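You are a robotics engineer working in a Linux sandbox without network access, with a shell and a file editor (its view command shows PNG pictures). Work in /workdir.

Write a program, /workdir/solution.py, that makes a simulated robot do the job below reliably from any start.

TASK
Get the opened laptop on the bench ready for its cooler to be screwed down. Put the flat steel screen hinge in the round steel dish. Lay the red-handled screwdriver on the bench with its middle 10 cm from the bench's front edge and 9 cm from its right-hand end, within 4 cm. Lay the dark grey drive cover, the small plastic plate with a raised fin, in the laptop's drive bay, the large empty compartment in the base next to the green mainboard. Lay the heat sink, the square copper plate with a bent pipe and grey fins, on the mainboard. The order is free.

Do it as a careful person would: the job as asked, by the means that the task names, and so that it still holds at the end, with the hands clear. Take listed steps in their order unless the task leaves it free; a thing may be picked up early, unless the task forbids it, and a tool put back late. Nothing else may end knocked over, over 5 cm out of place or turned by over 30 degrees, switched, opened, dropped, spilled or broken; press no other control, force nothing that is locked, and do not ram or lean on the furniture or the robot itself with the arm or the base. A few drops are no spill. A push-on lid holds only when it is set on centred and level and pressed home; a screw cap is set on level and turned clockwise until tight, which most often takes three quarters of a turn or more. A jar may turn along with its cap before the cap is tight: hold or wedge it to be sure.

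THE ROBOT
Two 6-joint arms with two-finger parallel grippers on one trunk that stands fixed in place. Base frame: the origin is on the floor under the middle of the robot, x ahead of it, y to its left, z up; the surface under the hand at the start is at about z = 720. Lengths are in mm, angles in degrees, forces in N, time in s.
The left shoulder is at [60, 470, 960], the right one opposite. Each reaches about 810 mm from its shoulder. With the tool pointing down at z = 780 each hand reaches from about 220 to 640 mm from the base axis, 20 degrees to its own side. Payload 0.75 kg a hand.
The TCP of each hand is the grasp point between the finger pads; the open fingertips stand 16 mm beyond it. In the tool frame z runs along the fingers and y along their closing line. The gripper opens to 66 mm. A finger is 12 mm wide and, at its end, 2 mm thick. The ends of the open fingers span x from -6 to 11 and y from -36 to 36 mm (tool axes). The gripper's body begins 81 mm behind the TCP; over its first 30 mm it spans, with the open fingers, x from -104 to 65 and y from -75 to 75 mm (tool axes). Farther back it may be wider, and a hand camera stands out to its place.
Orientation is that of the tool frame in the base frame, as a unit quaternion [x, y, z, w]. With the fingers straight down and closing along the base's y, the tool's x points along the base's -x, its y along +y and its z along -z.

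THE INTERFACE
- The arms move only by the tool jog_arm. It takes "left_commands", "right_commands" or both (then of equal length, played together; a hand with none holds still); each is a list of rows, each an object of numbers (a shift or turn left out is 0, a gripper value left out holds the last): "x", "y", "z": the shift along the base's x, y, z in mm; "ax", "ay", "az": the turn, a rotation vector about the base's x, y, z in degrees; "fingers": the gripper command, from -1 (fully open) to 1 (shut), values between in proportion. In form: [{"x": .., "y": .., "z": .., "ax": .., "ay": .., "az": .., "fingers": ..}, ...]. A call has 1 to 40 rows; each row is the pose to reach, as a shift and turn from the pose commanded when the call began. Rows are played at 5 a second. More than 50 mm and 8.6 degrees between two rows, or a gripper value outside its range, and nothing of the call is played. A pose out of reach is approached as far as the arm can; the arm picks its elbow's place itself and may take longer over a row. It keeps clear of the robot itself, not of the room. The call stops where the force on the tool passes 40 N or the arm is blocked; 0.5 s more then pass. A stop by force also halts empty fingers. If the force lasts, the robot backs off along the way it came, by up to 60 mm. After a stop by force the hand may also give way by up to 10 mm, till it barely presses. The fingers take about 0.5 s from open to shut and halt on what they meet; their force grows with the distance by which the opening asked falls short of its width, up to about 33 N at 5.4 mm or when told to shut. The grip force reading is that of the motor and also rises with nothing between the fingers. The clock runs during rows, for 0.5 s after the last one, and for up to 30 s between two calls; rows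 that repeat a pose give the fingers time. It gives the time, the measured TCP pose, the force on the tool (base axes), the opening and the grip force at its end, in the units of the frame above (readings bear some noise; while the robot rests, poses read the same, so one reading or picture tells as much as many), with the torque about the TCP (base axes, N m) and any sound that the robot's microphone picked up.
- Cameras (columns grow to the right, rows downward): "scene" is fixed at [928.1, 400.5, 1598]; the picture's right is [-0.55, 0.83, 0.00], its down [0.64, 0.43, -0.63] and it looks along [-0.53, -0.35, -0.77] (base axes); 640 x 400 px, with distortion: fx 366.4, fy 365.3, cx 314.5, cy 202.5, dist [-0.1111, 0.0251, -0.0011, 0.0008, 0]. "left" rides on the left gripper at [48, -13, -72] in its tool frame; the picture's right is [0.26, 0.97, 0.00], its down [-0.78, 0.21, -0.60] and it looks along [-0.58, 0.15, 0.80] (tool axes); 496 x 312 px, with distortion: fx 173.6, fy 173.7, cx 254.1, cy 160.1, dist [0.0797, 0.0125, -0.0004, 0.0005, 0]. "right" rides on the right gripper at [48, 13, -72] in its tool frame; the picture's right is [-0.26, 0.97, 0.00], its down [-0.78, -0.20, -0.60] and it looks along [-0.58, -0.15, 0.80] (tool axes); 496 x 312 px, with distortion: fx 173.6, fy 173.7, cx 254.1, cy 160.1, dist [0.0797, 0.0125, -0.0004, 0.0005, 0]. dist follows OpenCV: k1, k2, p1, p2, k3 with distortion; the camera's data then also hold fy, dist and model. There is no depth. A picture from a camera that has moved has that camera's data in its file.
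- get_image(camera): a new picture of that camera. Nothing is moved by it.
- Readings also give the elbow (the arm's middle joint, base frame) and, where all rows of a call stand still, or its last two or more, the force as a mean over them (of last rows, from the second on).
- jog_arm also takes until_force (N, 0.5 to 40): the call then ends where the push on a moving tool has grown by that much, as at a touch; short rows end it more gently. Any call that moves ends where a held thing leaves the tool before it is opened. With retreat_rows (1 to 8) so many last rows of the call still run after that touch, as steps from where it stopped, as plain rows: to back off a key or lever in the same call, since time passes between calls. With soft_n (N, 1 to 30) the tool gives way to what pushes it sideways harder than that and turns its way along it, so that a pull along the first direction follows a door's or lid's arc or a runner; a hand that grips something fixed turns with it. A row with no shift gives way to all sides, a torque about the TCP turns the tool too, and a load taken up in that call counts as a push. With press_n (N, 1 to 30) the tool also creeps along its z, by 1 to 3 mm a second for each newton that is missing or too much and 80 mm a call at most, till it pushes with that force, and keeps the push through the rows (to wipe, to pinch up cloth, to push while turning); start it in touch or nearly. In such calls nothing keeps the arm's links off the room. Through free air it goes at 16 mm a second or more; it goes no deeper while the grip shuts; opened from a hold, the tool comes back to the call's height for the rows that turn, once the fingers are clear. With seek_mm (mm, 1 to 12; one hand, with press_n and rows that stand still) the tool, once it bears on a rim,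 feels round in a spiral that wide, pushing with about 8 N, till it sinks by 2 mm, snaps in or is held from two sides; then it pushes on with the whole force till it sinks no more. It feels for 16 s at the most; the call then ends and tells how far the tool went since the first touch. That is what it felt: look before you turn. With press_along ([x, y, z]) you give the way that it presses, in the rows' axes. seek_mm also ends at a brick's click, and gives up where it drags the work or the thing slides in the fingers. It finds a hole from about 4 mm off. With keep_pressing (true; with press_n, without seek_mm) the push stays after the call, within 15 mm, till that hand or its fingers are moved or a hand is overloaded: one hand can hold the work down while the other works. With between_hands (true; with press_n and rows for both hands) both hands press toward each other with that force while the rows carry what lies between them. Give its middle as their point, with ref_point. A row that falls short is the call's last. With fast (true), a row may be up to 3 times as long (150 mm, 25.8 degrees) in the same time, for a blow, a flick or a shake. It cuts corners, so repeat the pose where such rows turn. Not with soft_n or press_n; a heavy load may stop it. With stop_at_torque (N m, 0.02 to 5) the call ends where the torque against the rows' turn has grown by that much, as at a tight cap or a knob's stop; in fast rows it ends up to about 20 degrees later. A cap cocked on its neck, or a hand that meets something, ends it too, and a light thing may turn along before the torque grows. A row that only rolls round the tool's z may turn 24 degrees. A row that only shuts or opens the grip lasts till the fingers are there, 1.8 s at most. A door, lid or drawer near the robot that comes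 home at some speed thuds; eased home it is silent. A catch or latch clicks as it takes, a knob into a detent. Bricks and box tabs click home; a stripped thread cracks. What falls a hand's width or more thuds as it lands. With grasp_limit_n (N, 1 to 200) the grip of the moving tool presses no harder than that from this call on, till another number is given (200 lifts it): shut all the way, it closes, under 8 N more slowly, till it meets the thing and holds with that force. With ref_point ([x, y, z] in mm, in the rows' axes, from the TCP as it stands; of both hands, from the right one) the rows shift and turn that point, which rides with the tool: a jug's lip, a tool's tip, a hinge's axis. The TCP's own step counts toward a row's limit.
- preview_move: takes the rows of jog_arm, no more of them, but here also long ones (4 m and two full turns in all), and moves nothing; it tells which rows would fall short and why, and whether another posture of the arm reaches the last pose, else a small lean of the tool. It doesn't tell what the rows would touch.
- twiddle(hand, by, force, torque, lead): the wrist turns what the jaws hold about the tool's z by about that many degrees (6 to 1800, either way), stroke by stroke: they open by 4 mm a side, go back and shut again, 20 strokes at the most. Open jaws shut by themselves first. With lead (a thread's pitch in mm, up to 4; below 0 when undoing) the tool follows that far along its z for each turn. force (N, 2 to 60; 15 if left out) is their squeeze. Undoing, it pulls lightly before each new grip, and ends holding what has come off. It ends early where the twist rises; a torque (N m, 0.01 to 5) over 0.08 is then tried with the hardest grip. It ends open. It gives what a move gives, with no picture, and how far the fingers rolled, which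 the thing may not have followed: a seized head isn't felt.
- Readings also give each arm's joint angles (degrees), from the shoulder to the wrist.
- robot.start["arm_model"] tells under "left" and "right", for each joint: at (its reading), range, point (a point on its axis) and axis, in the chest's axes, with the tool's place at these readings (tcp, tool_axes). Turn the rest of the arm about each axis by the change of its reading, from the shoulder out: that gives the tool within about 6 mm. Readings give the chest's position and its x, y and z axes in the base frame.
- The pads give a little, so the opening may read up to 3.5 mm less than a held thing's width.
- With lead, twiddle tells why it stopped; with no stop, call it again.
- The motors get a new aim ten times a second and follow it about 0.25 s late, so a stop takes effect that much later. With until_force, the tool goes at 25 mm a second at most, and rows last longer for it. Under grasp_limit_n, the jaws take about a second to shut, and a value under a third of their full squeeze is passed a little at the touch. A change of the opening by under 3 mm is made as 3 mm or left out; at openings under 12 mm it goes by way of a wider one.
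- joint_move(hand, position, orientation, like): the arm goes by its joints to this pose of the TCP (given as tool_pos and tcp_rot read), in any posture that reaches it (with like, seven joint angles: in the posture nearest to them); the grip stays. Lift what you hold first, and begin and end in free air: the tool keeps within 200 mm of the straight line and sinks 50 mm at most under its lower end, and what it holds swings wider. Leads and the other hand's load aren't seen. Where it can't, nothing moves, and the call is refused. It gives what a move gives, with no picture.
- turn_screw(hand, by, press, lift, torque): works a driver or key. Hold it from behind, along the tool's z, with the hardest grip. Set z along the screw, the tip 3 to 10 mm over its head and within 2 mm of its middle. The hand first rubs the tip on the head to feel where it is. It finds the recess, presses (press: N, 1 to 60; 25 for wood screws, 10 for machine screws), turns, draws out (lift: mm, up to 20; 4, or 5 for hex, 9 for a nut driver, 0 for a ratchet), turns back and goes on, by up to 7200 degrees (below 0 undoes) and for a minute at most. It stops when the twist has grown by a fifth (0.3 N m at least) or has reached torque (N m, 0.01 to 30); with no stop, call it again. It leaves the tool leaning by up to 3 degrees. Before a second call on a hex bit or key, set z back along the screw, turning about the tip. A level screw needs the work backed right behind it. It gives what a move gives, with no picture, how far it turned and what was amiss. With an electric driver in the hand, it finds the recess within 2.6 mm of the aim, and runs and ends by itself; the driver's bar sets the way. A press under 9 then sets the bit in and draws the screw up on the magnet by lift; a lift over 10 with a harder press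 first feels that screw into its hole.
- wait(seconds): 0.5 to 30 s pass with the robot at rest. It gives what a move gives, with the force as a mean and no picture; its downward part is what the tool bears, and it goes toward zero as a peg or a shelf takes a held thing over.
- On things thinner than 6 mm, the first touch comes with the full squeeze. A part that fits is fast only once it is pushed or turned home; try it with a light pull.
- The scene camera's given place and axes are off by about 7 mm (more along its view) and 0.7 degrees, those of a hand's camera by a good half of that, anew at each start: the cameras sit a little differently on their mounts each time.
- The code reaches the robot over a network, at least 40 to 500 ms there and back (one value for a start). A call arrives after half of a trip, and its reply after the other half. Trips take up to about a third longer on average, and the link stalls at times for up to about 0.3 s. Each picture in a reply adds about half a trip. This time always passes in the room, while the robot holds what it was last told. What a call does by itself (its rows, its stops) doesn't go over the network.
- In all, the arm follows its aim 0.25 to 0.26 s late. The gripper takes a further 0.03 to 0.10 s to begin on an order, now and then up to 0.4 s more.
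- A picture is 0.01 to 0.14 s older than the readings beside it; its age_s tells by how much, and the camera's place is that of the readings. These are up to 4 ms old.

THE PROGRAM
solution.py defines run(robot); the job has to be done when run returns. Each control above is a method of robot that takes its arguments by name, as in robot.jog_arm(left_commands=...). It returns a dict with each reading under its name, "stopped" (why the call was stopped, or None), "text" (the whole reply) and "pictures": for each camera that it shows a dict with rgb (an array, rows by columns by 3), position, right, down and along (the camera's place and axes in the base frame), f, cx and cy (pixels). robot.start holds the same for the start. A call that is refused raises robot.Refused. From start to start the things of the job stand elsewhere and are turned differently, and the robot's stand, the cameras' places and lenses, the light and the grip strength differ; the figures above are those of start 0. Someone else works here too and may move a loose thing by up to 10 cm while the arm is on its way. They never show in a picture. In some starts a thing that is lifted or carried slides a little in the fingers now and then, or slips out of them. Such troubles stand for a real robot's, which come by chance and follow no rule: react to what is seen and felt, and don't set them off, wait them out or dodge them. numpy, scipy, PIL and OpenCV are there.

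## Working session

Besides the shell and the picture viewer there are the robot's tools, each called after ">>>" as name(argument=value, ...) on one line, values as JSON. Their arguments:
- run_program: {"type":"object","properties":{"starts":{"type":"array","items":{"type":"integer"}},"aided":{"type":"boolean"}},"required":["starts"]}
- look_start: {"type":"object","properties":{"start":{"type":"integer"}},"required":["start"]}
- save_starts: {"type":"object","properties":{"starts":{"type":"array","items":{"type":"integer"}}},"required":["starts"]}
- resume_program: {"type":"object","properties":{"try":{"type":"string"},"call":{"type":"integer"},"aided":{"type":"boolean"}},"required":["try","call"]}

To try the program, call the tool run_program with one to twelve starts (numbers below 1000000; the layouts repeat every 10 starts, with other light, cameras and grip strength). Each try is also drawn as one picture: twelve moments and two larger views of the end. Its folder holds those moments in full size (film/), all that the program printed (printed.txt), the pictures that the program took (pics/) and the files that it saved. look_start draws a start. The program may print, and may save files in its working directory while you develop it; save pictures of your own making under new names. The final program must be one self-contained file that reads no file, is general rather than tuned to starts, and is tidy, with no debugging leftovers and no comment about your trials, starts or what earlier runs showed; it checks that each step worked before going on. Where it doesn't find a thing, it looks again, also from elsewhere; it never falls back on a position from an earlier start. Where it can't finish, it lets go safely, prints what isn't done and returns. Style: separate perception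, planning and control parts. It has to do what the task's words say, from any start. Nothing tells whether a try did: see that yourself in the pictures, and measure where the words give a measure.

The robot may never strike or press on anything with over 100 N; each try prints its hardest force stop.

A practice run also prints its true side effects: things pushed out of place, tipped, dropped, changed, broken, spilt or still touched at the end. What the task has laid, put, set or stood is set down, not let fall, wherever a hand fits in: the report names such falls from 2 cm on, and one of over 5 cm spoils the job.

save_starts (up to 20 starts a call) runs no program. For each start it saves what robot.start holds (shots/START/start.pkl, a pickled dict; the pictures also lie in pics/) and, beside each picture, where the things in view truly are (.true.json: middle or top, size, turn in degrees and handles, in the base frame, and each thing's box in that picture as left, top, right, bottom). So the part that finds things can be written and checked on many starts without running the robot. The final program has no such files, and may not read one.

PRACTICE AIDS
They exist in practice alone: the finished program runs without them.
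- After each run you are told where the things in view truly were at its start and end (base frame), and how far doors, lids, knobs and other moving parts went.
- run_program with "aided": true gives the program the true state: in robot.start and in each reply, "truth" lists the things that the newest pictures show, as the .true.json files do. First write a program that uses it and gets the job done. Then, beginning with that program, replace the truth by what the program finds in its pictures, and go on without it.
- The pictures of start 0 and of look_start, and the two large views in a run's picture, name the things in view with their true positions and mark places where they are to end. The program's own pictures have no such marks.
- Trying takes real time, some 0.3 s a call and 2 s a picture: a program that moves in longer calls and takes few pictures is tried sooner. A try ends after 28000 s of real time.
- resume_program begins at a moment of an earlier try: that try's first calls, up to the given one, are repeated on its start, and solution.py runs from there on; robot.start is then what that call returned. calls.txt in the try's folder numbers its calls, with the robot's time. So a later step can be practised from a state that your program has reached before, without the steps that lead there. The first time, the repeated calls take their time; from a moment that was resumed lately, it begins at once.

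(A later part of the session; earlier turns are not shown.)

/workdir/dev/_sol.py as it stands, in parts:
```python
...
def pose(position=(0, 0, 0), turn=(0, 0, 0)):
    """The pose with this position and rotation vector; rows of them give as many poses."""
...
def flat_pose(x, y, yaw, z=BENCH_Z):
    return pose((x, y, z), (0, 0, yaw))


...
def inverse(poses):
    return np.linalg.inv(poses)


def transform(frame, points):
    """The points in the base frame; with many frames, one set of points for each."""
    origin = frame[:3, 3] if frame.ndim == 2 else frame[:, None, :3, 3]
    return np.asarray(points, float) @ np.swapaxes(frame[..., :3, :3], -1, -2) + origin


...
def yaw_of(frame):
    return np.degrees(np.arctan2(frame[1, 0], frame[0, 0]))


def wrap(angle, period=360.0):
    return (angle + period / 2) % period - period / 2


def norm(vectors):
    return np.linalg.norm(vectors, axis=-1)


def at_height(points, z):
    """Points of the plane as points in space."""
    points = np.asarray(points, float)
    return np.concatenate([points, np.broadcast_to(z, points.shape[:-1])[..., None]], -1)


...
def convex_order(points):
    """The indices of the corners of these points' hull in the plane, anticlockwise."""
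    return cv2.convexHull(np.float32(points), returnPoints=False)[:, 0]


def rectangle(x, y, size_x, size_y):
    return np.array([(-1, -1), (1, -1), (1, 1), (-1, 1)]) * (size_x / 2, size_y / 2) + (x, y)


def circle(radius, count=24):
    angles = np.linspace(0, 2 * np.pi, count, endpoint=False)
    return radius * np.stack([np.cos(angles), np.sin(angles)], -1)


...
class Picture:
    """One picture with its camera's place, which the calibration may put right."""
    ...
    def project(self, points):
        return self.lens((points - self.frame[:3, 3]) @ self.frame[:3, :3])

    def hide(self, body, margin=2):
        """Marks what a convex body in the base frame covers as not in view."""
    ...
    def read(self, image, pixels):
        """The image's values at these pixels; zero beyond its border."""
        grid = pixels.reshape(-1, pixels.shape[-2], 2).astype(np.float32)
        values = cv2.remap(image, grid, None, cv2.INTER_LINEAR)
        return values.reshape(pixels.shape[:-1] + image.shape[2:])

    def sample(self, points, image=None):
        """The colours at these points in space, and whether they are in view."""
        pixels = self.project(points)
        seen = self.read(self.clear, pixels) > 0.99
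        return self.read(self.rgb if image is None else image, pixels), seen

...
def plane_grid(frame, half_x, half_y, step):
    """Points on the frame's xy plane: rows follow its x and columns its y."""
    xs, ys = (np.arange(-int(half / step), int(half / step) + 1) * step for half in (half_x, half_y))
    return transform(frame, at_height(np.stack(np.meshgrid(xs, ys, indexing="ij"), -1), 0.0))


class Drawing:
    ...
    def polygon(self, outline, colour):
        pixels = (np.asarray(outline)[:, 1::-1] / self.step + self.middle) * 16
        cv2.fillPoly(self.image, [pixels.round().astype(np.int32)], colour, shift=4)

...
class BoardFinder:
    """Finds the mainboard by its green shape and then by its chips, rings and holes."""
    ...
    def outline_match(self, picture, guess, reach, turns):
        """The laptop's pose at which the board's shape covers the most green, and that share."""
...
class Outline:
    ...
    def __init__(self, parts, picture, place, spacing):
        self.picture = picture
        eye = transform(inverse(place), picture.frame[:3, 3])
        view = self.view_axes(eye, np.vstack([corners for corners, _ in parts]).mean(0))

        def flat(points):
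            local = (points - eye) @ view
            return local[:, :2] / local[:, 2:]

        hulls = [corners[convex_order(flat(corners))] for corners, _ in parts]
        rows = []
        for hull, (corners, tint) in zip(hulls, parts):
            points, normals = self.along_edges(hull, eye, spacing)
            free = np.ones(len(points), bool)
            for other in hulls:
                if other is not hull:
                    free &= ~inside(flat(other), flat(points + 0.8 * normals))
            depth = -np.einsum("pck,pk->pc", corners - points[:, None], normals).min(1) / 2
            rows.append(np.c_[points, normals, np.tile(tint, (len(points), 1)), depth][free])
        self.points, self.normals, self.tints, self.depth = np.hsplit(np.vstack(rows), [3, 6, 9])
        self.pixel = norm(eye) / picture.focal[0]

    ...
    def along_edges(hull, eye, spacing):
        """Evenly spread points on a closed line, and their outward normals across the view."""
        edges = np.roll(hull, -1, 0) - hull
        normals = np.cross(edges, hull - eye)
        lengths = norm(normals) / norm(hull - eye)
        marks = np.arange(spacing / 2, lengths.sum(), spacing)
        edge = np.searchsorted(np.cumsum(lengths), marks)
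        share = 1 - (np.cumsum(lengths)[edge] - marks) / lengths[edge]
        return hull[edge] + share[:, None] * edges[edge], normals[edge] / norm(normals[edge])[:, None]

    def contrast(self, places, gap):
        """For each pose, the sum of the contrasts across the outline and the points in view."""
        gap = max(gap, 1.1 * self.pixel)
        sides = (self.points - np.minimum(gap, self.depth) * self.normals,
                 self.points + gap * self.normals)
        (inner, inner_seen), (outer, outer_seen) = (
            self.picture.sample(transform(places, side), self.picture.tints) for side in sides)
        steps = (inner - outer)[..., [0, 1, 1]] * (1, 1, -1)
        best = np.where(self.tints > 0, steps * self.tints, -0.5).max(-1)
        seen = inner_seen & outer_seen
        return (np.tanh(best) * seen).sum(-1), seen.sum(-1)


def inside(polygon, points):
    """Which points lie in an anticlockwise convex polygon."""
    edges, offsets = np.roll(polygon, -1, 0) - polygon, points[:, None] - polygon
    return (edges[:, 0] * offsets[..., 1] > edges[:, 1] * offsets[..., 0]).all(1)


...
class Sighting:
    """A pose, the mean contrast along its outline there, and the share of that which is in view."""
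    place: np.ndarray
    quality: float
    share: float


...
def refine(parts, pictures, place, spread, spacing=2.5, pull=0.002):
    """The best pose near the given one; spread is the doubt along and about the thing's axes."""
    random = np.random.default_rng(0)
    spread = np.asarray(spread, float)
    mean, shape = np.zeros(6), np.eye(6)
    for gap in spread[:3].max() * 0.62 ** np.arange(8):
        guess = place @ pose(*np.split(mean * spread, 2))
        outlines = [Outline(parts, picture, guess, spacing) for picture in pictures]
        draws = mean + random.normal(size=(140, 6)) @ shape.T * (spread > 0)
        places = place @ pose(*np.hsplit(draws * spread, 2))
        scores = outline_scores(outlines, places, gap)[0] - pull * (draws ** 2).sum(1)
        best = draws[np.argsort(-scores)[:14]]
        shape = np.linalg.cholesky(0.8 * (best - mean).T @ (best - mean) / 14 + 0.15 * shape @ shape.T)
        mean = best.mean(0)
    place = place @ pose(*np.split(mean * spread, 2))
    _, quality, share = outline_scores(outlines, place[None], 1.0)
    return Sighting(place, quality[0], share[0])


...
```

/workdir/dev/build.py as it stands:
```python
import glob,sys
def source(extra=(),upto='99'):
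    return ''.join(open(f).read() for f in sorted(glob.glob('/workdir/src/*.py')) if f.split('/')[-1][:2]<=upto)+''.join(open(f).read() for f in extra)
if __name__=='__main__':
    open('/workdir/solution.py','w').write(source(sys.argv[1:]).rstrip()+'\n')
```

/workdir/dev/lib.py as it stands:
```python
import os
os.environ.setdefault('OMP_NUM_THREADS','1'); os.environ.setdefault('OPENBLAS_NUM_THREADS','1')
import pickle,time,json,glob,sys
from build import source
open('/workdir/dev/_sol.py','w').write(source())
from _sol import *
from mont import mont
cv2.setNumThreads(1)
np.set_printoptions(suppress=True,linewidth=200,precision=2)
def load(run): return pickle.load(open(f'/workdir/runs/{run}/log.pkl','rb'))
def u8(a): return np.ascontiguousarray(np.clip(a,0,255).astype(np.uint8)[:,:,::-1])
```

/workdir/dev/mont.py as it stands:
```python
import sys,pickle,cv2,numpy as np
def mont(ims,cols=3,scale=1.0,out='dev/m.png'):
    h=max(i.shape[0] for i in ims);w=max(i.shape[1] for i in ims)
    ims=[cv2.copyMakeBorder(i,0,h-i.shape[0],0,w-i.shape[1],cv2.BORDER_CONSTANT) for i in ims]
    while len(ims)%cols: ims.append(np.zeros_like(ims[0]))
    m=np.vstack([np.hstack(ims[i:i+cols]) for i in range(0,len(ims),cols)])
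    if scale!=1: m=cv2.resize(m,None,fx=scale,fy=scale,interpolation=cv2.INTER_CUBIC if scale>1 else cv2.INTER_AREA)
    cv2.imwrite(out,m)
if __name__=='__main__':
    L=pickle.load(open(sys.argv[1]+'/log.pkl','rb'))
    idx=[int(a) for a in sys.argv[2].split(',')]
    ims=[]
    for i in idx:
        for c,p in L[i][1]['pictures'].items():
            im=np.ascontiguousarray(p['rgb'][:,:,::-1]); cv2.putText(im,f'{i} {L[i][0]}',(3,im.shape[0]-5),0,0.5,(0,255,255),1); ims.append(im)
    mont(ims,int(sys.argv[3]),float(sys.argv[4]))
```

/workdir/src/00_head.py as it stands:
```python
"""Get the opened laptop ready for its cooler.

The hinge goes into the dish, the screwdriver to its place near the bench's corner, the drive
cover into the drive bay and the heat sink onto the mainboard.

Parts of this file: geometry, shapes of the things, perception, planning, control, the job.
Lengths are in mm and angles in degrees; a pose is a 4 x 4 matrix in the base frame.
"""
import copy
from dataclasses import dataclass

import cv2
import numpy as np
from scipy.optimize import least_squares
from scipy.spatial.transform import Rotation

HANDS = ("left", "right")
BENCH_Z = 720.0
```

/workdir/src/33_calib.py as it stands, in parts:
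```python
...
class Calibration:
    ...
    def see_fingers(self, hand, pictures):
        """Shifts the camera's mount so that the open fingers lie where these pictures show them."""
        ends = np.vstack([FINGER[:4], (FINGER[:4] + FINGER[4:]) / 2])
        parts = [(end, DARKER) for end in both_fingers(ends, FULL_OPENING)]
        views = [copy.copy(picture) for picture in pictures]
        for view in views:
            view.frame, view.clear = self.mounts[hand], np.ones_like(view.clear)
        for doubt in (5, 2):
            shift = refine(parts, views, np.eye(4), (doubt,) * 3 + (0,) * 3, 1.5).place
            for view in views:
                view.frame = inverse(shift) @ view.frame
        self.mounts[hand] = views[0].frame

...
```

View /workdir/dev/m.png

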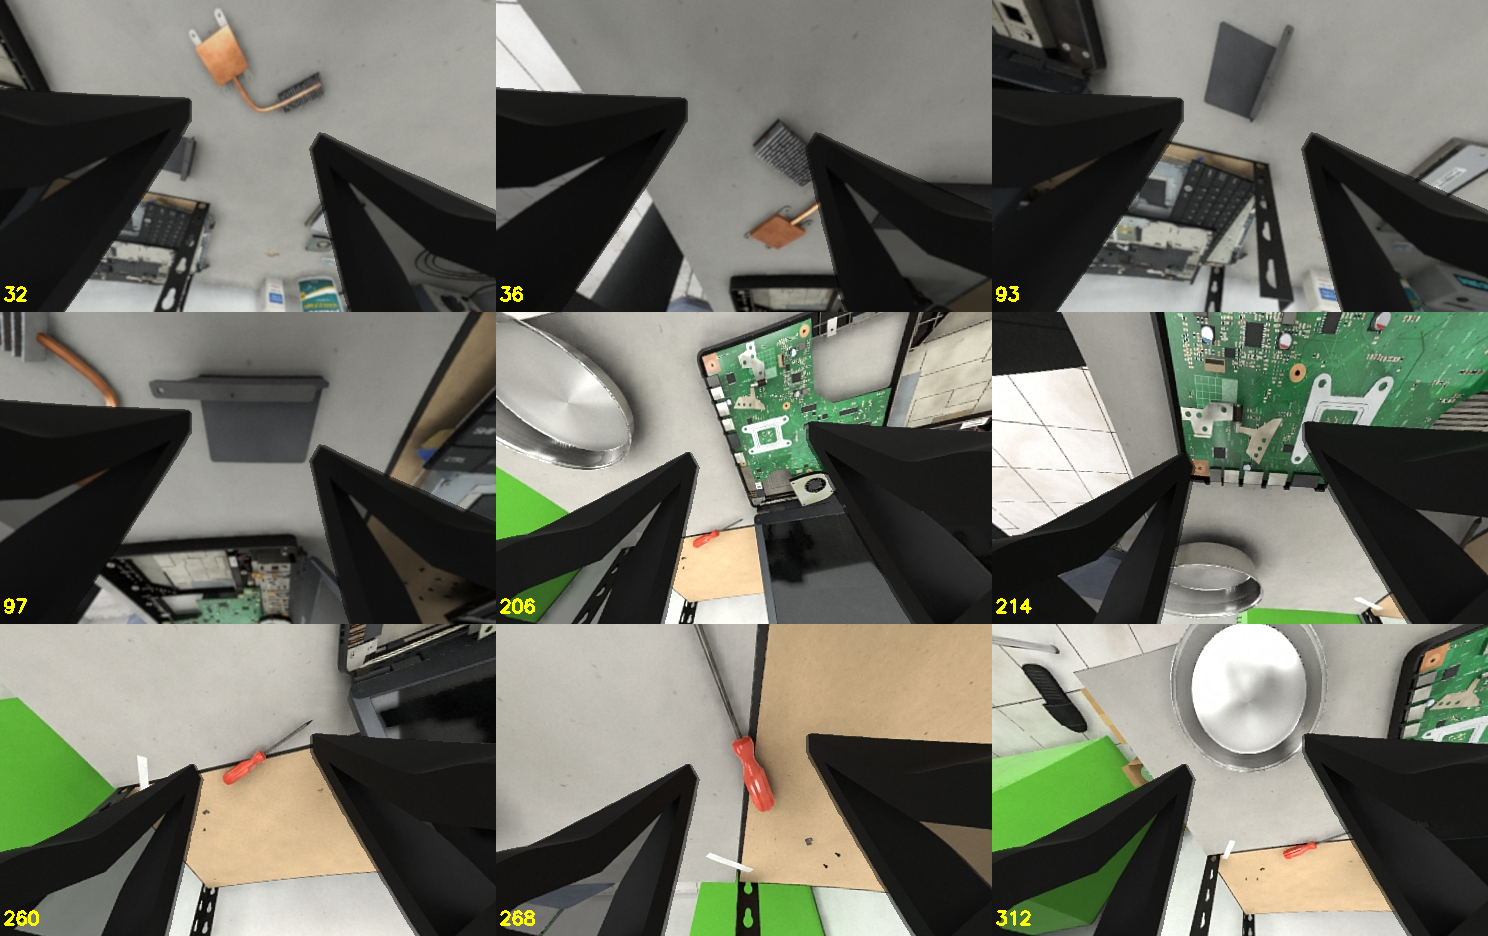

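```bash
cd /workdir; cat > src/21_things.py <<'EOF'
# What sets a part off from its ground: the weights of being redder, darker and brighter.
REDDER, DARKER, BRIGHTER, GREY, ANY = (1, 0, 0), (0, 1, 0), (0, 0, 1), (1, 1, 0), (1, 1, 1)


def prism(outline, bottom, top):
    return np.vstack([at_height(outline, bottom), at_height(outline, top)])


def rod(start, end, radius, end_radius=None):
    """A round bar that is not upright."""
    side = np.cross(np.subtract(end, start), (0, 0, 1))
    up = np.cross(side, np.subtract(end, start))
    ring = circle(1, 8) @ np.array([side / norm(side), up / norm(up)])
    return np.vstack([start + radius * ring, end + (end_radius or radius) * ring])


@dataclass
class Grip:
    """Where the TCP goes in a thing's frame, the yaw of the tool there, and the thing's width."""
    point: tuple
    yaw: float
    width: float


@dataclass(eq=False)
class Thing:
    """Convex parts with their tints, in a frame that lies under the thing's middle."""
    name: str
    parts: list
    grips: tuple = ()
    grain: float = 3.0
    markings: tuple = ()

    @property
    def corners(self):
        return np.vstack([corners for corners, _ in self.parts])


def hinge(tint):
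    leaves = ([(32.7, 15), (21.7, -22.4), (10.8, -12.7), (13.6, 1.2), (17.6, 6.5), (27.3, 14.4)],
              [(17.6, 6.5), (13.6, 1.2), (4.8, 3.8), (5.8, 7.3)],
              [(-0.1, 21.8), (-0.1, 11.3), (-12.9, 9.6), (-19.5, 16.5), (-13.9, 21.8)],
              [(-12.9, 9.6), (-14.8, -1.8), (-25.8, -1.8), (-27.9, 8.5), (-19.5, 16.5)],
              [(-19.5, 16.5), (-21, 8.5), (-32.9, 8.5), (-32.9, 16.5)])
    parts = [(prism(leaf, 0.5, 1.7), tint) for leaf in leaves]
    parts += [(rod((2.8, 22.2, 3.6), (2.8, 12, 3.6), 3.1), GREY),
              (rod((2.8, 12, 3.6), (2.8, 4.1, 3.6), 1.8), tint)]
    return Thing("hinge", parts, (Grip((2, 13.1, 3.5), 0, 18.3),), 1.5)


def drive_cover():
    fin = np.vstack([at_height(rectangle(-8.8, -31, 81.3, 3), 0), prism(rectangle(6, -28.3, 88, 8.5), 23, 26)])
    parts = [(prism(rectangle(-8.8, 0, 81.3, 65), 0, 2.5), DARKER), (fin, DARKER)]
    return Thing("drive cover", parts, (Grip((-3, -28.3, 27), 0, 8.5),))


def heat_sink():
    bends = at_height([(-9, -34), (21, -33.5), (34, -31), (42, -25.5), (46.5, -15), (48.5, 3)], 3.5)
    parts = [(prism(rectangle(-31.5, -34.5, 45, 45), 0, 5), REDDER),
             (prism(rectangle(49, 30, 28, 54), 0, 12), GREY)]
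    parts += [(rod(start, end, 3.2), REDDER) for start, end in zip(bends, bends[1:])]
    return Thing("heat sink", parts, (Grip((49, 14, 6), 90, 28),))


def screwdriver():
    sections = [(0.5, 6), (6, 7.5), (18, 5.3), (32, 9.3), (66, 9.3), (73, 5)]
    parts = [(rod((x0, 0, 9.3), (x1, 0, 9.3), r0, r1), REDDER)
             for (x0, r0), (x1, r1) in zip(sections, sections[1:])]
    parts.append((rod((-72, 0, 8), (0.5, 0, 9), 2), DARKER))
    return Thing("screwdriver", parts, (Grip((38, 0, 9), 0, 18),))


DISH_RADIUS, DISH_HEIGHT, DISH_FLOOR = 74.5, 42.0, 2.0


def screw_dish():
    bowl = np.vstack([at_height(circle(64), 0), at_height(circle(DISH_RADIUS), DISH_HEIGHT)])
    floor = at_height(circle(62.5), DISH_FLOOR)
    return Thing("dish", [(bowl, ANY)], markings=[(floor, BRIGHTER)])


HINGE, LOOSE_HINGE = hinge(REDDER), hinge(ANY)
COVER, SINK, SCREWDRIVER, DISH = drive_cover(), heat_sink(), screwdriver(), screw_dish()

# A finger in the tool's frame, with y counted from its pad.
FINGER = np.array([(-2.3, 0, 16), (-2.3, 2.7, 16), (7.3, 0, 16), (7.3, 2.7, 16), (-29.3, 7.5, -58),
                   (-17.3, 34.8, -58), (24.3, 7.5, -58), (22.3, 34.8, -58)])
KNUCKLE = rod((21.9, 6.6, -51.4), (21.9, 47.8, -51.4), 7)
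FINGERTIP = np.array([2.5, 0, 16])
FULL_OPENING = 66.0


def both_fingers(part, opening):
    return [(part + (0, opening / 2, 0)) * (1, side, 1) for side in (-1, 1)]


EOF
cat > src/32_outline.py <<'EOF'
# ======================================================================================
# Perception: things by their outlines
# ======================================================================================

class Outline:
    """Points on a thing's outline as seen from a point, in the thing's own frame."""

    def __init__(self, thing, eye, spacing):
        view = self.view_axes(eye, thing.corners.mean(0))

        def flat(points):
            local = (points - eye) @ view
            return local[:, :2] / local[:, 2:]

        parts = [*thing.parts, *thing.markings]
        hulls = [corners[convex_order(flat(corners))] for corners, _ in parts]
        rows = []
        for index, (hull, (corners, tint)) in enumerate(zip(hulls, parts)):
            points, normals = self.along_edges(hull, eye, spacing)
            free = np.ones(len(points), bool)
            for other in hulls[:len(thing.parts)]:
                if other is not hull and index < len(thing.parts):
                    free &= ~inside(flat(other), flat(points + 0.8 * normals))
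            depth = -np.einsum("pck,pk->pc", corners - points[:, None], normals).min(1) / 2
            rows.append(np.c_[points, normals, np.tile(tint, (len(points), 1)), depth][free])
        self.points, self.normals, self.tints, self.depth = np.hsplit(np.vstack(rows), [3, 6, 9])
        self.distance = norm(eye)

    @staticmethod
    def view_axes(eye, middle):
        along = (middle - eye) / norm(middle - eye)
        right = np.cross(np.eye(3)[np.argmin(np.abs(along))], along)
        right /= norm(right)
        return np.transpose([right, np.cross(along, right), along])

    @staticmethod
    def along_edges(hull, eye, spacing):
        """Evenly spread points on a closed line, and their outward normals across the view."""
        edges = np.roll(hull, -1, 0) - hull
        normals = np.cross(edges, hull - eye)
        lengths = norm(normals) / norm(hull - eye)
        marks = np.arange(spacing / 2, lengths.sum(), spacing)
        edge = np.searchsorted(np.cumsum(lengths), marks)
        share = 1 - (np.cumsum(lengths)[edge] - marks) / lengths[edge]
        return hull[edge] + share[:, None] * edges[edge], normals[edge] / norm(normals[edge])[:, None]

    def inner(self, gap):
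        return self.points - np.minimum(gap, self.depth) * self.normals

    def contrast(self, picture, places, gap):
        """For each pose, the sum of the contrasts across the outline and the points in view."""
        gap = max(gap, 1.1 * self.distance / picture.focal[0])
        (inner, inner_seen), (outer, outer_seen) = (
            picture.sample(transform(places, side), picture.tints)
            for side in (self.inner(gap), self.points + gap * self.normals))
        seen = inner_seen & outer_seen
        return (tint_contrast(inner - outer, self.tints) * seen).sum(-1), seen.sum(-1)


def tint_contrast(steps, tints):
    """How well steps in redness and darkness bear out these tints: up to 1."""
    weighed = [np.where(tints[..., index] > 0, step, -0.5)
               for index, step in enumerate((steps[..., 0], steps[..., 1], -steps[..., 1]))]
    return np.tanh(np.maximum(np.maximum(*weighed[:2]), weighed[2]))


def inside(polygon, points):
    """Which points lie in an anticlockwise convex polygon."""
    edges, offsets = np.roll(polygon, -1, 0) - polygon, points[:, None] - polygon
    return (edges[:, 0] * offsets[..., 1] > edges[:, 1] * offsets[..., 0]).all(1)


@dataclass
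class Sighting:
    """A pose, the mean contrast along its outline there, and the share of that which is in view."""
    place: np.ndarray
    quality: float
    share: float

    @property
    def score(self):
        return self.quality * self.share + 0.3 * (1 - self.share)


def refine(thing, pictures, place, spread, spacing=2.5, pull=0.002):
    """The best pose near the given one; spread is the doubt along and about the thing's axes."""
    def match(places, guess, gap):
        outlines = [Outline(thing, transform(inverse(guess), picture.frame[:3, 3]), spacing)
                    for picture in pictures]
        sums, counts = np.sum([outline.contrast(picture, places, gap)
                               for outline, picture in zip(outlines, pictures)], 0)
        total = sum(len(outline.points) for outline in outlines)
        return Sighting(guess, sums / np.maximum(counts, 1), counts / total)

    random = np.random.default_rng(0)
    spread = np.asarray(spread, float)
    mean, shape, guess = np.zeros(6), np.eye(6), place
    for gap in spread[:3].max() * 0.62 ** np.arange(8):
        draws = mean + random.normal(size=(140, 6)) @ shape.T * (spread > 0)
        scores = match(place @ pose(*np.hsplit(draws * spread, 2)), guess, gap).score
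        best = draws[np.argsort(pull * (draws ** 2).sum(1) - scores)[:14]]
        shape = np.linalg.cholesky(0.8 * (best - mean).T @ (best - mean) / 14 + 0.15 * shape @ shape.T)
        mean = best.mean(0)
        guess = place @ pose(*np.split(mean * spread, 2))
    return match(guess, guess, 1.0)


def search(thing, picture, area, half_x, half_y, count=4):
    """The likeliest poses of a thing that lies flat in a rectangle on the area's xy plane."""
    step, gap = thing.grain, 1.3 * thing.grain
    outline = Outline(thing, np.array([0, 0, 1e4]), 2.2 * step)
    points = outline.inner(gap)
    margin = int(norm(points[:, :2]).max() / step) + 1

    @cache
    def layer(height):
        grid = plane_grid(area @ pose((0, 0, height)), half_x + margin * step, half_y + margin * step, step)
        return grid, *picture.sample(grid, picture.tints)

    @cache
    def edges(height, tint, direction):
        grid, inner, inner_seen = layer(height)
        outer, outer_seen = picture.sample(
            grid + area[:3, :2] @ circle(2 * gap, 12)[direction], picture.tints)
        return np.where(inner_seen & outer_seen, tint_contrast(inner - outer, np.array(tint)), 0.15)

    rows, columns = np.array(layer(0)[0].shape[:2]) - 2 * margin
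    heights = 12 * np.round(points[:, 2] / 12) + (points[:, 2] - 12 * np.round(points[:, 2] / 12)).mean()
    bearings = np.degrees(np.arctan2(outline.normals[:, 1], outline.normals[:, 0]))
    yaws = np.arange(0, 360, 7.5) if thing.grips else np.zeros(1)
    scores = np.zeros((len(yaws), rows, columns), np.float32)
    for score, yaw in zip(scores, yaws):
        offsets = np.round(transform(pose(turn=(0, 0, yaw)), points) / step).astype(int) + margin
        directions = np.round((bearings + yaw) / 30).astype(int) % 12
        for (row, column, _), height, tint, direction in zip(offsets, heights, outline.tints, directions):
            score += edges(height, tuple(tint), direction)[row:row + rows, column:column + columns]
    places = []
    for _ in range(count):
        turn, row, column = np.unravel_index(np.argmax(scores), scores.shape)
        places.append(area @ flat_pose((row - rows // 2) * step, (column - columns // 2) * step, yaws[turn], 0))
        similar = np.abs(wrap(yaws - yaws[turn])) < 40
        scores[similar, max(row - 10, 0):row + 11, max(column - 10, 0):column + 11] = -np.inf
    return places


EOF
sed -i 's/^from dataclasses import dataclass$/from dataclasses import dataclass\nfrom functools import cache/' src/00_head.py
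python3 - <<'EOF'
s=open('/workdir/src/33_calib.py').read()
s=s.replace('parts = [(end, DARKER) for end in both_fingers(ends, FULL_OPENING)]','fingers = Thing("fingers", [(end, DARKER) for end in both_fingers(ends, FULL_OPENING)])').replace('refine(parts, views,','refine(fingers, views,')
open('/workdir/src/33_calib.py','w').write(s)
EOF
python3 --version
cat > dev/t40.py <<'EOF'
from lib import *
B=BoardFinder()
NAMES={'copper heat sink':SINK,'grey drive cover':COVER,'red screwdriver':SCREWDRIVER,'screw dish':DISH}
LID=prism([(0,-171),(0,171)],0,0)
LID=np.array([(125,y,z) for y in(-171,171) for z in (21,)]+[(249,y,204) for y in (-171,171)]+[(135,y,15) for y in (-171,171)]+[(257,y,198) for y in (-171,171)])
for s in range(20):
    st=pickle.load(open(f'../shots/{s}/start.pkl','rb')); T={t['name']:t for t in json.load(open(f'../shots/{s}/pics/000_scene.true.json'))['things']}
    p=Picture(st['pictures']['scene'])
    lap,sc=B.outline_match(p,flat_pose(450,100,0),200,np.arange(-20,21,2))
    tl=flat_pose(*T['opened laptop']['centre'][:2],0)
    p.frame=tl@inverse(lap)@p.frame
    p.hide(transform(tl,LID))
    out=f'{s:2d} {p.frame[:3,3].round()} '
    t0=time.time()
    for n,th in NAMES.items():
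        if n not in T: out+=f' | {th.name} n/a'; continue
        c=search(th,p,tl@pose((30,0,0)),190,520,3)
        R=sorted([refine(th,[p],x,(4,4,0,0,0,5),4) for x in c],key=lambda r:-r.score)
        r=R[0]; e=norm(r.place[:2,3]-T[n]['centre'][:2]); ey=wrap(yaw_of(r.place)-T[n]['yaw']) if th.grips else 0
        wrong=[x.score for x in R if norm(x.place[:2,3]-T[n]['centre'][:2])>30]
        out+=f' | {th.name[:5]} {e:4.0f} {ey:4.0f} q{r.quality:.2f} s{r.share:.2f} w{max(wrong+[0]):.2f}'
    print(out,f'{time.time()-t0:.1f}s')
EOF
cd dev; python3 t40.py
```

```text
Python 3.13.15
 0 [ 920.  410. 1598.]  | heat     4    2 q0.63 s1.00 w0.39 | drive    9   -0 q0.83 s1.00 w0.00 | screw    3    1 q0.85 s0.64 w0.60 | dish  506    0 q0.59 s1.00 w0.59 2.9s
 1 [ 692. -557. 1585.]  | heat     9    2 q0.54 s1.00 w0.50 | drive    9    2 q0.91 s1.00 w0.57 | screw    6    2 q0.80 s1.00 w0.46 | dish  501    0 q0.56 s1.00 w0.56 2.5s
 2 [ 702. -666. 1388.]  | heat    18   -0 q0.58 s1.00 w0.36 | drive   15   -0 q0.89 s1.00 w0.46 | screw    6    1 q0.75 s1.00 w0.51 | dish   10    0 q0.62 s1.00 w0.51 2.6s
 3 [ 867.  557. 1522.]  | heat    10    2 q0.64 s1.00 w0.35 | drive    7    2 q0.76 s1.00 w0.68 | screw  389   84 q0.87 s0.46 w0.57 | dish  381    0 q0.58 s1.00 w0.58 2.6s
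 4 [ 890.  357. 1627.]  | heat     6   -2 q0.50 s1.00 w0.37 | drive    4   -1 q0.83 s1.00 w0.00 | screw    3   -1 q0.85 s1.00 w0.56 | dish  375    0 q0.52 s1.00 w0.52 2.4s
 5 [ 865.  592. 1532.]  | heat    10    1 q0.58 s1.00 w0.37 | drive   19    3 q0.79 s1.00 w0.70 | screw   11    3 q0.89 s0.77 w0.56 | dish  376    0 q0.64 s1.00 w0.64 2.0s
 6 [ 794. -641. 1903.]  | heat     4   -0 q0.54 s1.00 w0.47 | drive    2    0 q0.84 s1.00 w0.60 | screw    3    0 q0.78 s1.00 w0.56 | dish    5    0 q0.72 s1.00 w0.55 1.9s
 7 [ 637.  667. 1545.]  | heat    18    3 q0.58 s1.00 w0.37 | drive   17    2 q0.88 s1.00 w0.67 | screw   12    3 q0.76 s0.93 w0.59 | dish  491    0 q0.59 s1.00 w0.59 2.0s
 8 [ 650.  707. 1593.]  | heat     4    2 q0.52 s1.00 w0.35 | drive    4    1 q0.81 s1.00 w0.56 | screw    3    0 q0.82 s1.00 w0.59 | dish  416    0 q0.60 s1.00 w0.60 2.1s
 9 [ 742.  803. 1539.]  | heat     4    2 q0.68 s1.00 w0.40 | drive    2   -0 q0.86 s1.00 w0.00 | screw    3   -2 q0.82 s0.71 w0.59 | dish  412    0 q0.63 s1.00 w0.63 1.9s
10 [ 712. -638. 1484.]  | heat     7   -2 q0.58 s1.00 w0.47 | drive    8    0 q0.95 s1.00 w0.56 | screw    6   -1 q0.83 s1.00 w0.55 | dish   10    0 q0.61 s1.00 w0.54 1.9s
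11 [ 714. -646. 1460.]  | heat     1    2 q0.52 s1.00 w0.34 | drive    5    1 q0.90 s1.00 w0.60 | screw    2    0 q0.80 s1.00 w0.47 | dish   11    0 q0.67 s1.00 w0.51 1.9s
12 [ 794. -916. 1643.]  | heat     4    0 q0.65 s1.00 w0.41 | drive    1   -1 q0.94 s1.00 w0.48 | screw    1    1 q0.74 s1.00 w0.57 | dish    7    0 q0.67 s1.00 w0.49 2.1s
13 [ 973.  -15. 1654.]  | heat     8    1 q0.66 s1.00 w0.39 | drive    6    2 q0.92 s1.00 w0.52 | screw    1    1 q0.79 s1.00 w0.48 | dish    6    0 q0.65 s1.00 w0.54 1.8s
14 [ 811. 1008. 1665.]  | heat     6    1 q0.68 s1.00 w0.37 | drive   24 -178 q0.86 s1.00 w0.62 | screw    4    2 q0.82 s0.99 w0.63 | dish  372    0 q0.62 s1.00 w0.62 2.5s
15 [ 759.  819. 1389.]  | heat    10    2 q0.66 s1.00 w0.37 | drive   17    2 q0.91 s1.00 w0.59 | screw    5    3 q0.82 s0.81 w0.55 | dish  374    0 q0.63 s1.00 w0.63 2.2s
16 [ 944. -161. 1662.]  | heat     5    1 q0.63 s1.00 w0.45 | drive    3    1 q0.83 s1.00 w0.53 | screw    4    1 q0.81 s1.00 w0.62 | dish    4    0 q0.73 s1.00 w0.59 2.2s
17 [ 713. -493. 1634.]  | heat     5   -1 q0.56 s1.00 w0.50 | drive  105   49 q0.87 s0.63 w0.66 | screw    2    0 q0.75 s1.00 w0.58 | dish    3    0 q0.63 s1.00 w0.54 2.7s
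18 [ 630. -485. 1609.]  | heat     6   -0 q0.46 s1.00 w0.36 | drive    5   -1 q0.93 s1.00 w0.54 | screw    4    0 q0.86 s1.00 w0.60 | dish    3    0 q0.57 s1.00 w0.55 2.3s
19 [ 730. -445. 1624.]  | heat    13    1 q0.59 s1.00 w0.49 | drive  206  -78 q0.67 s0.89 w0.63 | screw    8    1 q0.80 s1.00 w0.59 | dish    2    0 q0.76 s1.00 w0.44 2.1s
```

```bash
cd /workdir/dev; cat > t41.py <<'EOF'
from lib import *
ims=[]
for s in range(20):
    st=pickle.load(open(f'../shots/{s}/start.pkl','rb')); T={t['name']:t for t in json.load(open(f'../shots/{s}/pics/000_scene.true.json'))['things']}
    p=Picture(st['pictures']['scene']); u=p.project(np.array(T['screw dish']['centre'])).astype(int)
    im=cv2.copyMakeBorder(u8(p.rgb),60,60,60,60,cv2.BORDER_CONSTANT)[u[1]+20:u[1]+100,u[0]+15:u[0]+105]
    im=cv2.resize(im,None,fx=3,fy=3,interpolation=cv2.INTER_CUBIC); cv2.putText(im,str(s),(3,20),0,0.6,(0,255,255),2); ims.append(im)
mont(ims,5,1,'m.png')
mont([cv2.imread(f'../shots/{s}/pics/000_scene.png') for s in (3,14,17,19)],2,1.15,'m0.png')
EOF
python3 t41.py
```

```text
(no output)
```

View /workdir/dev/m.png

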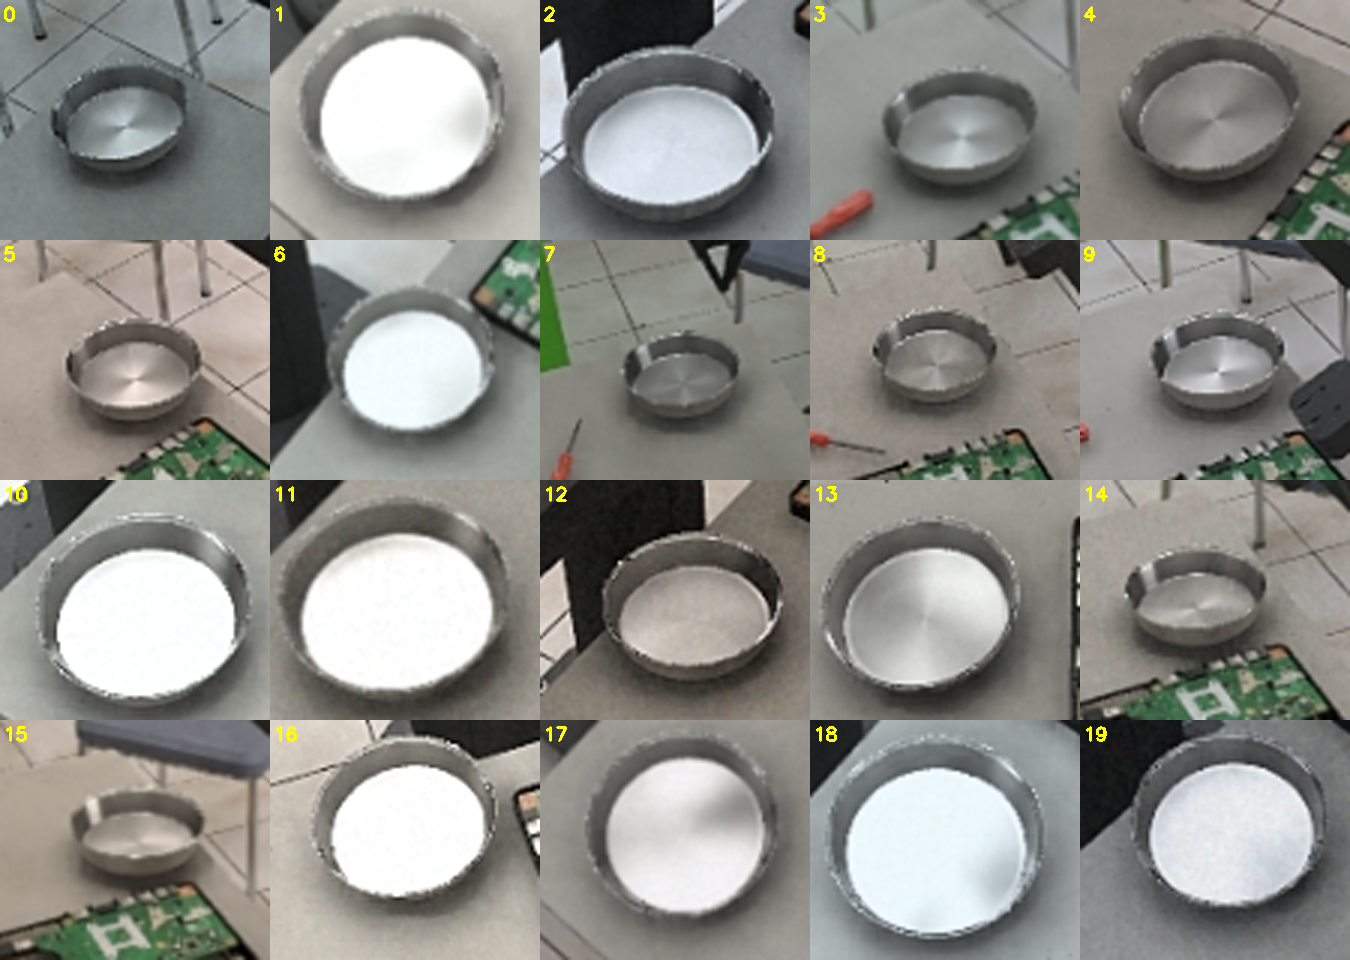

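View /workdir/dev/m0.png

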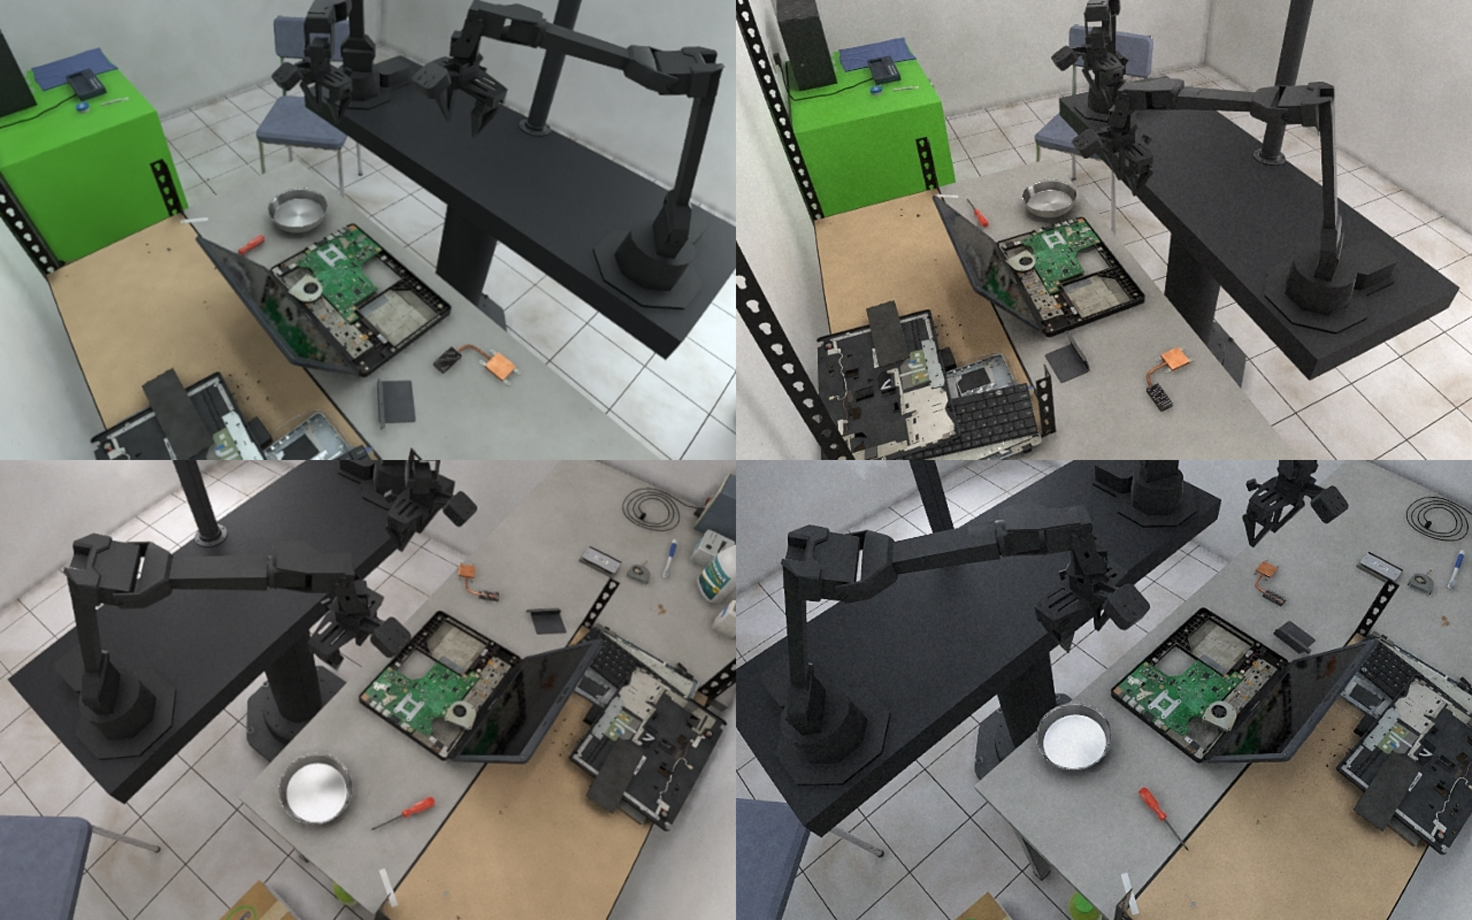

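```bash
cd /workdir; python3 - <<'EOF'
s=open('src/32_outline.py').read()
a=s.index('        parts = [*thing.parts, *thing.markings]'); b=s.index('        self.points, self.normals, self.tints, self.depth')
s=s[:a]+'''        rows = []
        for parts, overlap in ((thing.parts, False), (thing.window, True)):
            hulls = [corners[convex_order(flat(corners))] for corners, _ in parts]
            for hull, (corners, tint) in zip(hulls, parts):
                points, normals = self.along_edges(hull, eye, spacing)
                shown = np.ones(len(points), bool)
                for other in hulls:
                    if other is not hull:
                        shown &= inside(flat(other), flat(points + 0.8 * normals)) == overlap
                depth = -np.einsum("pck,pk->pc", corners - points[:, None], normals).min(1) / 2
                rows.append(np.c_[points, normals, np.tile(tint, (len(points), 1)), depth][shown])
'''+s[b:]
a=s.index('def search(')
s=s[:a]+'''def search(thing, picture, area, half_x, half_y, count=4):
    """The likeliest poses of a thing that lies flat in a rectangle on the area's xy plane."""
    step, gap = thing.grain, 1.3 * thing.grain
    margin = int(1.3 * norm(thing.corners).max() / step)
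    eye = transform(inverse(area), picture.frame[:3, 3])

    @cache
    def layer(height):
        grid = plane_grid(area @ pose((0, 0, height)), half_x + margin * step, half_y + margin * step, step)
        return grid, *picture.sample(grid, picture.tints)

    @cache
    def edges(height, tint, direction):
        grid, inner, inner_seen = layer(height)
        beside = grid + area[:3, :2] @ circle(2 * gap, 12)[direction]
        outer, outer_seen = picture.sample(beside, picture.tints)
        return np.where(inner_seen & outer_seen, tint_contrast(inner - outer, np.array(tint)), 0.15)

    rows, columns = np.array(layer(0)[0].shape[:2]) - 2 * margin
    yaws = np.arange(0, 360, 7.5) if thing.grips else np.zeros(1)
    scores = np.zeros((len(yaws), rows, columns), np.float32)
    for score, yaw in zip(scores, yaws):
        turn = pose(turn=(0, 0, yaw))
        outline = Outline(thing, transform(inverse(turn), eye), 2.2 * step)
        points, normals = transform(turn, outline.inner(gap)), transform(turn, outline.normals)
        heights = 20 * np.round(points[:, 2:] / 20)
        points += (heights - points[:, 2:]) * eye / eye[2]
        offsets = np.clip(np.round(points / step).astype(int) + margin, 0, 2 * margin)
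        directions = np.round(np.arctan2(normals[:, 1], normals[:, 0]) * 6 / np.pi).astype(int) % 12
        for (row, column, _), height, tint, direction in zip(offsets, heights[:, 0], outline.tints, directions):
            score += edges(height, tuple(tint), direction)[row:row + rows, column:column + columns]
        score /= len(points)
    places = []
    for _ in range(count):
        index, row, column = np.unravel_index(np.argmax(scores), scores.shape)
        places.append(area @ flat_pose((row - rows // 2) * step, (column - columns // 2) * step, yaws[index], 0))
        similar = np.abs(wrap(yaws - yaws[index])) < 40
        scores[similar, max(row - 10, 0):row + 11, max(column - 10, 0):column + 11] = -np.inf
    return places


'''
open('src/32_outline.py','w').write(s)
s=open('src/21_things.py').read()
s=s.replace('''    """Convex parts with their tints, in a frame that lies under the thing's middle."""''','''    """Convex parts with their tints, in a frame that lies under the thing's middle.

    The window is a patch that shows where its outlines overlap, as a floor does through a rim.
    """''').replace("markings: tuple = ()","window: tuple = ()")
a=s.index('def screw_dish'); b=s.index('HINGE, LOOSE')
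s=s[:a]+'''def screw_dish():
    floor, rim = at_height(circle(62.5), DISH_FLOOR), at_height(circle(DISH_RADIUS), DISH_HEIGHT)
    bowl = np.vstack([at_height(circle(64), 0), rim])
    return Thing("dish", [(bowl, DARKER)], window=[(floor, BRIGHTER), (rim * (0.97, 0.97, 1), BRIGHTER)])


'''+s[b:]
open('src/21_things.py','w').write(s)
s=open('dev/t40.py').read()
s=s.replace("p.hide(transform(tl,LID))","p.hide(transform(tl,LID),0); p.hide(transform(tl,prism(rectangle(0,0,251,340),0,23)),0)")
s=s.replace("c=search(th,p,tl@pose((30,0,0)),190,520,3)","c=sum([search(th,p,tl@pose((30,y,0)),190,170,2) for y in (-350,350)],[])")
open('dev/t40.py','w').write(s)
EOF
cd dev; python3 t40.py
```

```text
 0 [ 920.  410. 1598.]  | heat     4    2 q0.63 s1.00 w0.31 | drive    9   -0 q0.83 s1.00 w0.55 | screw    4   -0 q0.84 s0.71 w0.51 | dish    5    0 q0.57 s1.00 w0.24 2.8s
 1 [ 692. -557. 1585.]  | heat     9    2 q0.54 s1.00 w0.28 | drive    9    2 q0.91 s1.00 w0.51 | screw    6    2 q0.80 s1.00 w0.47 | dish   16    0 q0.36 s1.00 w0.28 4.0s
 2 [ 702. -666. 1388.]  | heat    18   -0 q0.58 s1.00 w0.33 | drive   15   -0 q0.89 s1.00 w0.46 | screw    6    1 q0.75 s1.00 w0.49 | dish   13    0 q0.46 s1.00 w0.29 3.4s
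 3 [ 867.  557. 1522.]  | heat    10    2 q0.64 s1.00 w0.38 | drive    7    2 q0.76 s1.00 w0.47 | screw    6    1 q0.82 s0.54 w0.50 | dish   12    0 q0.49 s1.00 w0.28 3.1s
 4 [ 890.  357. 1627.]  | heat     6   -2 q0.50 s1.00 w0.34 | drive    4   -1 q0.83 s1.00 w0.52 | screw    3   -1 q0.85 s1.00 w0.56 | dish    3    0 q0.47 s1.00 w0.30 2.9s
 5 [ 865.  592. 1532.]  | heat    10    1 q0.58 s1.00 w0.36 | drive   19    3 q0.79 s1.00 w0.45 | screw   11    3 q0.88 s0.82 w0.59 | dish   15    0 q0.52 s1.00 w0.28 3.3s
 6 [ 794. -641. 1903.]  | heat     4   -0 q0.54 s1.00 w0.42 | drive    2    0 q0.84 s1.00 w0.51 | screw    3    0 q0.78 s1.00 w0.50 | dish    6    0 q0.35 s0.95 w0.23 2.8s
 7 [ 637.  667. 1545.]  | heat    18    3 q0.58 s1.00 w0.37 | drive   17    2 q0.88 s1.00 w0.57 | screw   12    2 q0.78 s0.99 w0.64 | dish   23    0 q0.45 s1.00 w0.28 2.9s
 8 [ 650.  707. 1593.]  | heat     4    2 q0.52 s1.00 w0.34 | drive    4    1 q0.81 s1.00 w0.48 | screw    3    0 q0.82 s1.00 w0.56 | dish    6    0 q0.51 s1.00 w0.22 4.2s
 9 [ 742.  803. 1539.]  | heat     4    2 q0.68 s1.00 w0.36 | drive    2   -0 q0.86 s1.00 w0.46 | screw    3   -2 q0.82 s0.78 w0.45 | dish   10    0 q0.54 s1.00 w0.25 3.2s
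10 [ 712. -638. 1484.]  | heat     7   -2 q0.58 s1.00 w0.36 | drive    9    1 q0.95 s1.00 w0.49 | screw    6   -1 q0.83 s1.00 w0.55 | dish    6    0 q0.45 s1.00 w0.27 2.9s
11 [ 714. -646. 1460.]  | heat     1    2 q0.52 s1.00 w0.37 | drive    5    1 q0.90 s1.00 w0.48 | screw    2    0 q0.80 s1.00 w0.47 | dish    4    0 q0.45 s1.00 w0.26 3.0s
12 [ 794. -916. 1643.]  | heat     4    0 q0.65 s1.00 w0.33 | drive    1   -1 q0.94 s1.00 w0.47 | screw    2    1 q0.73 s1.00 w0.53 | dish    9    0 q0.45 s1.00 w0.29 3.0s
13 [ 973.  -15. 1654.]  | heat     8    1 q0.66 s1.00 w0.36 | drive    6    2 q0.92 s1.00 w0.54 | screw    1    1 q0.79 s1.00 w0.57 | dish    8    0 q0.46 s1.00 w0.23 2.8s
14 [ 811. 1008. 1665.]  | heat     6    1 q0.68 s1.00 w0.34 | drive   24 -178 q0.86 s1.00 w0.43 | screw    6    0 q0.84 s1.00 w0.61 | dish    8    0 q0.54 s0.91 w0.21 2.8s
15 [ 759.  819. 1389.]  | heat    10    2 q0.66 s1.00 w0.34 | drive   17    2 q0.91 s1.00 w0.47 | screw    6    3 q0.82 s0.85 w0.60 | dish    9    0 q0.55 s0.90 w0.27 2.9s
16 [ 944. -161. 1662.]  | heat     5    0 q0.63 s1.00 w0.30 | drive    3    1 q0.83 s1.00 w0.50 | screw    4    1 q0.81 s1.00 w0.57 | dish    9    0 q0.46 s1.00 w0.22 2.8s
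17 [ 713. -493. 1634.]  | heat     5   -1 q0.55 s1.00 w0.29 | drive    4    0 q0.89 s1.00 w0.53 | screw    2    0 q0.75 s1.00 w0.49 | dish    3    0 q0.38 s1.00 w0.30 3.0s
18 [ 630. -485. 1609.]  | heat     6   -0 q0.49 s0.82 w0.41 | drive    5   -1 q0.93 s1.00 w0.51 | screw    4    0 q0.86 s1.00 w0.54 | dish    8    0 q0.35 s1.00 w0.22 3.0s
19 [ 730. -445. 1624.]  | heat    13    1 q0.59 s1.00 w0.35 | drive   11    1 q0.94 s1.00 w0.55 | screw    8    1 q0.80 s1.00 w0.50 | dish   14    0 q0.47 s1.00 w0.28 3.0s
```

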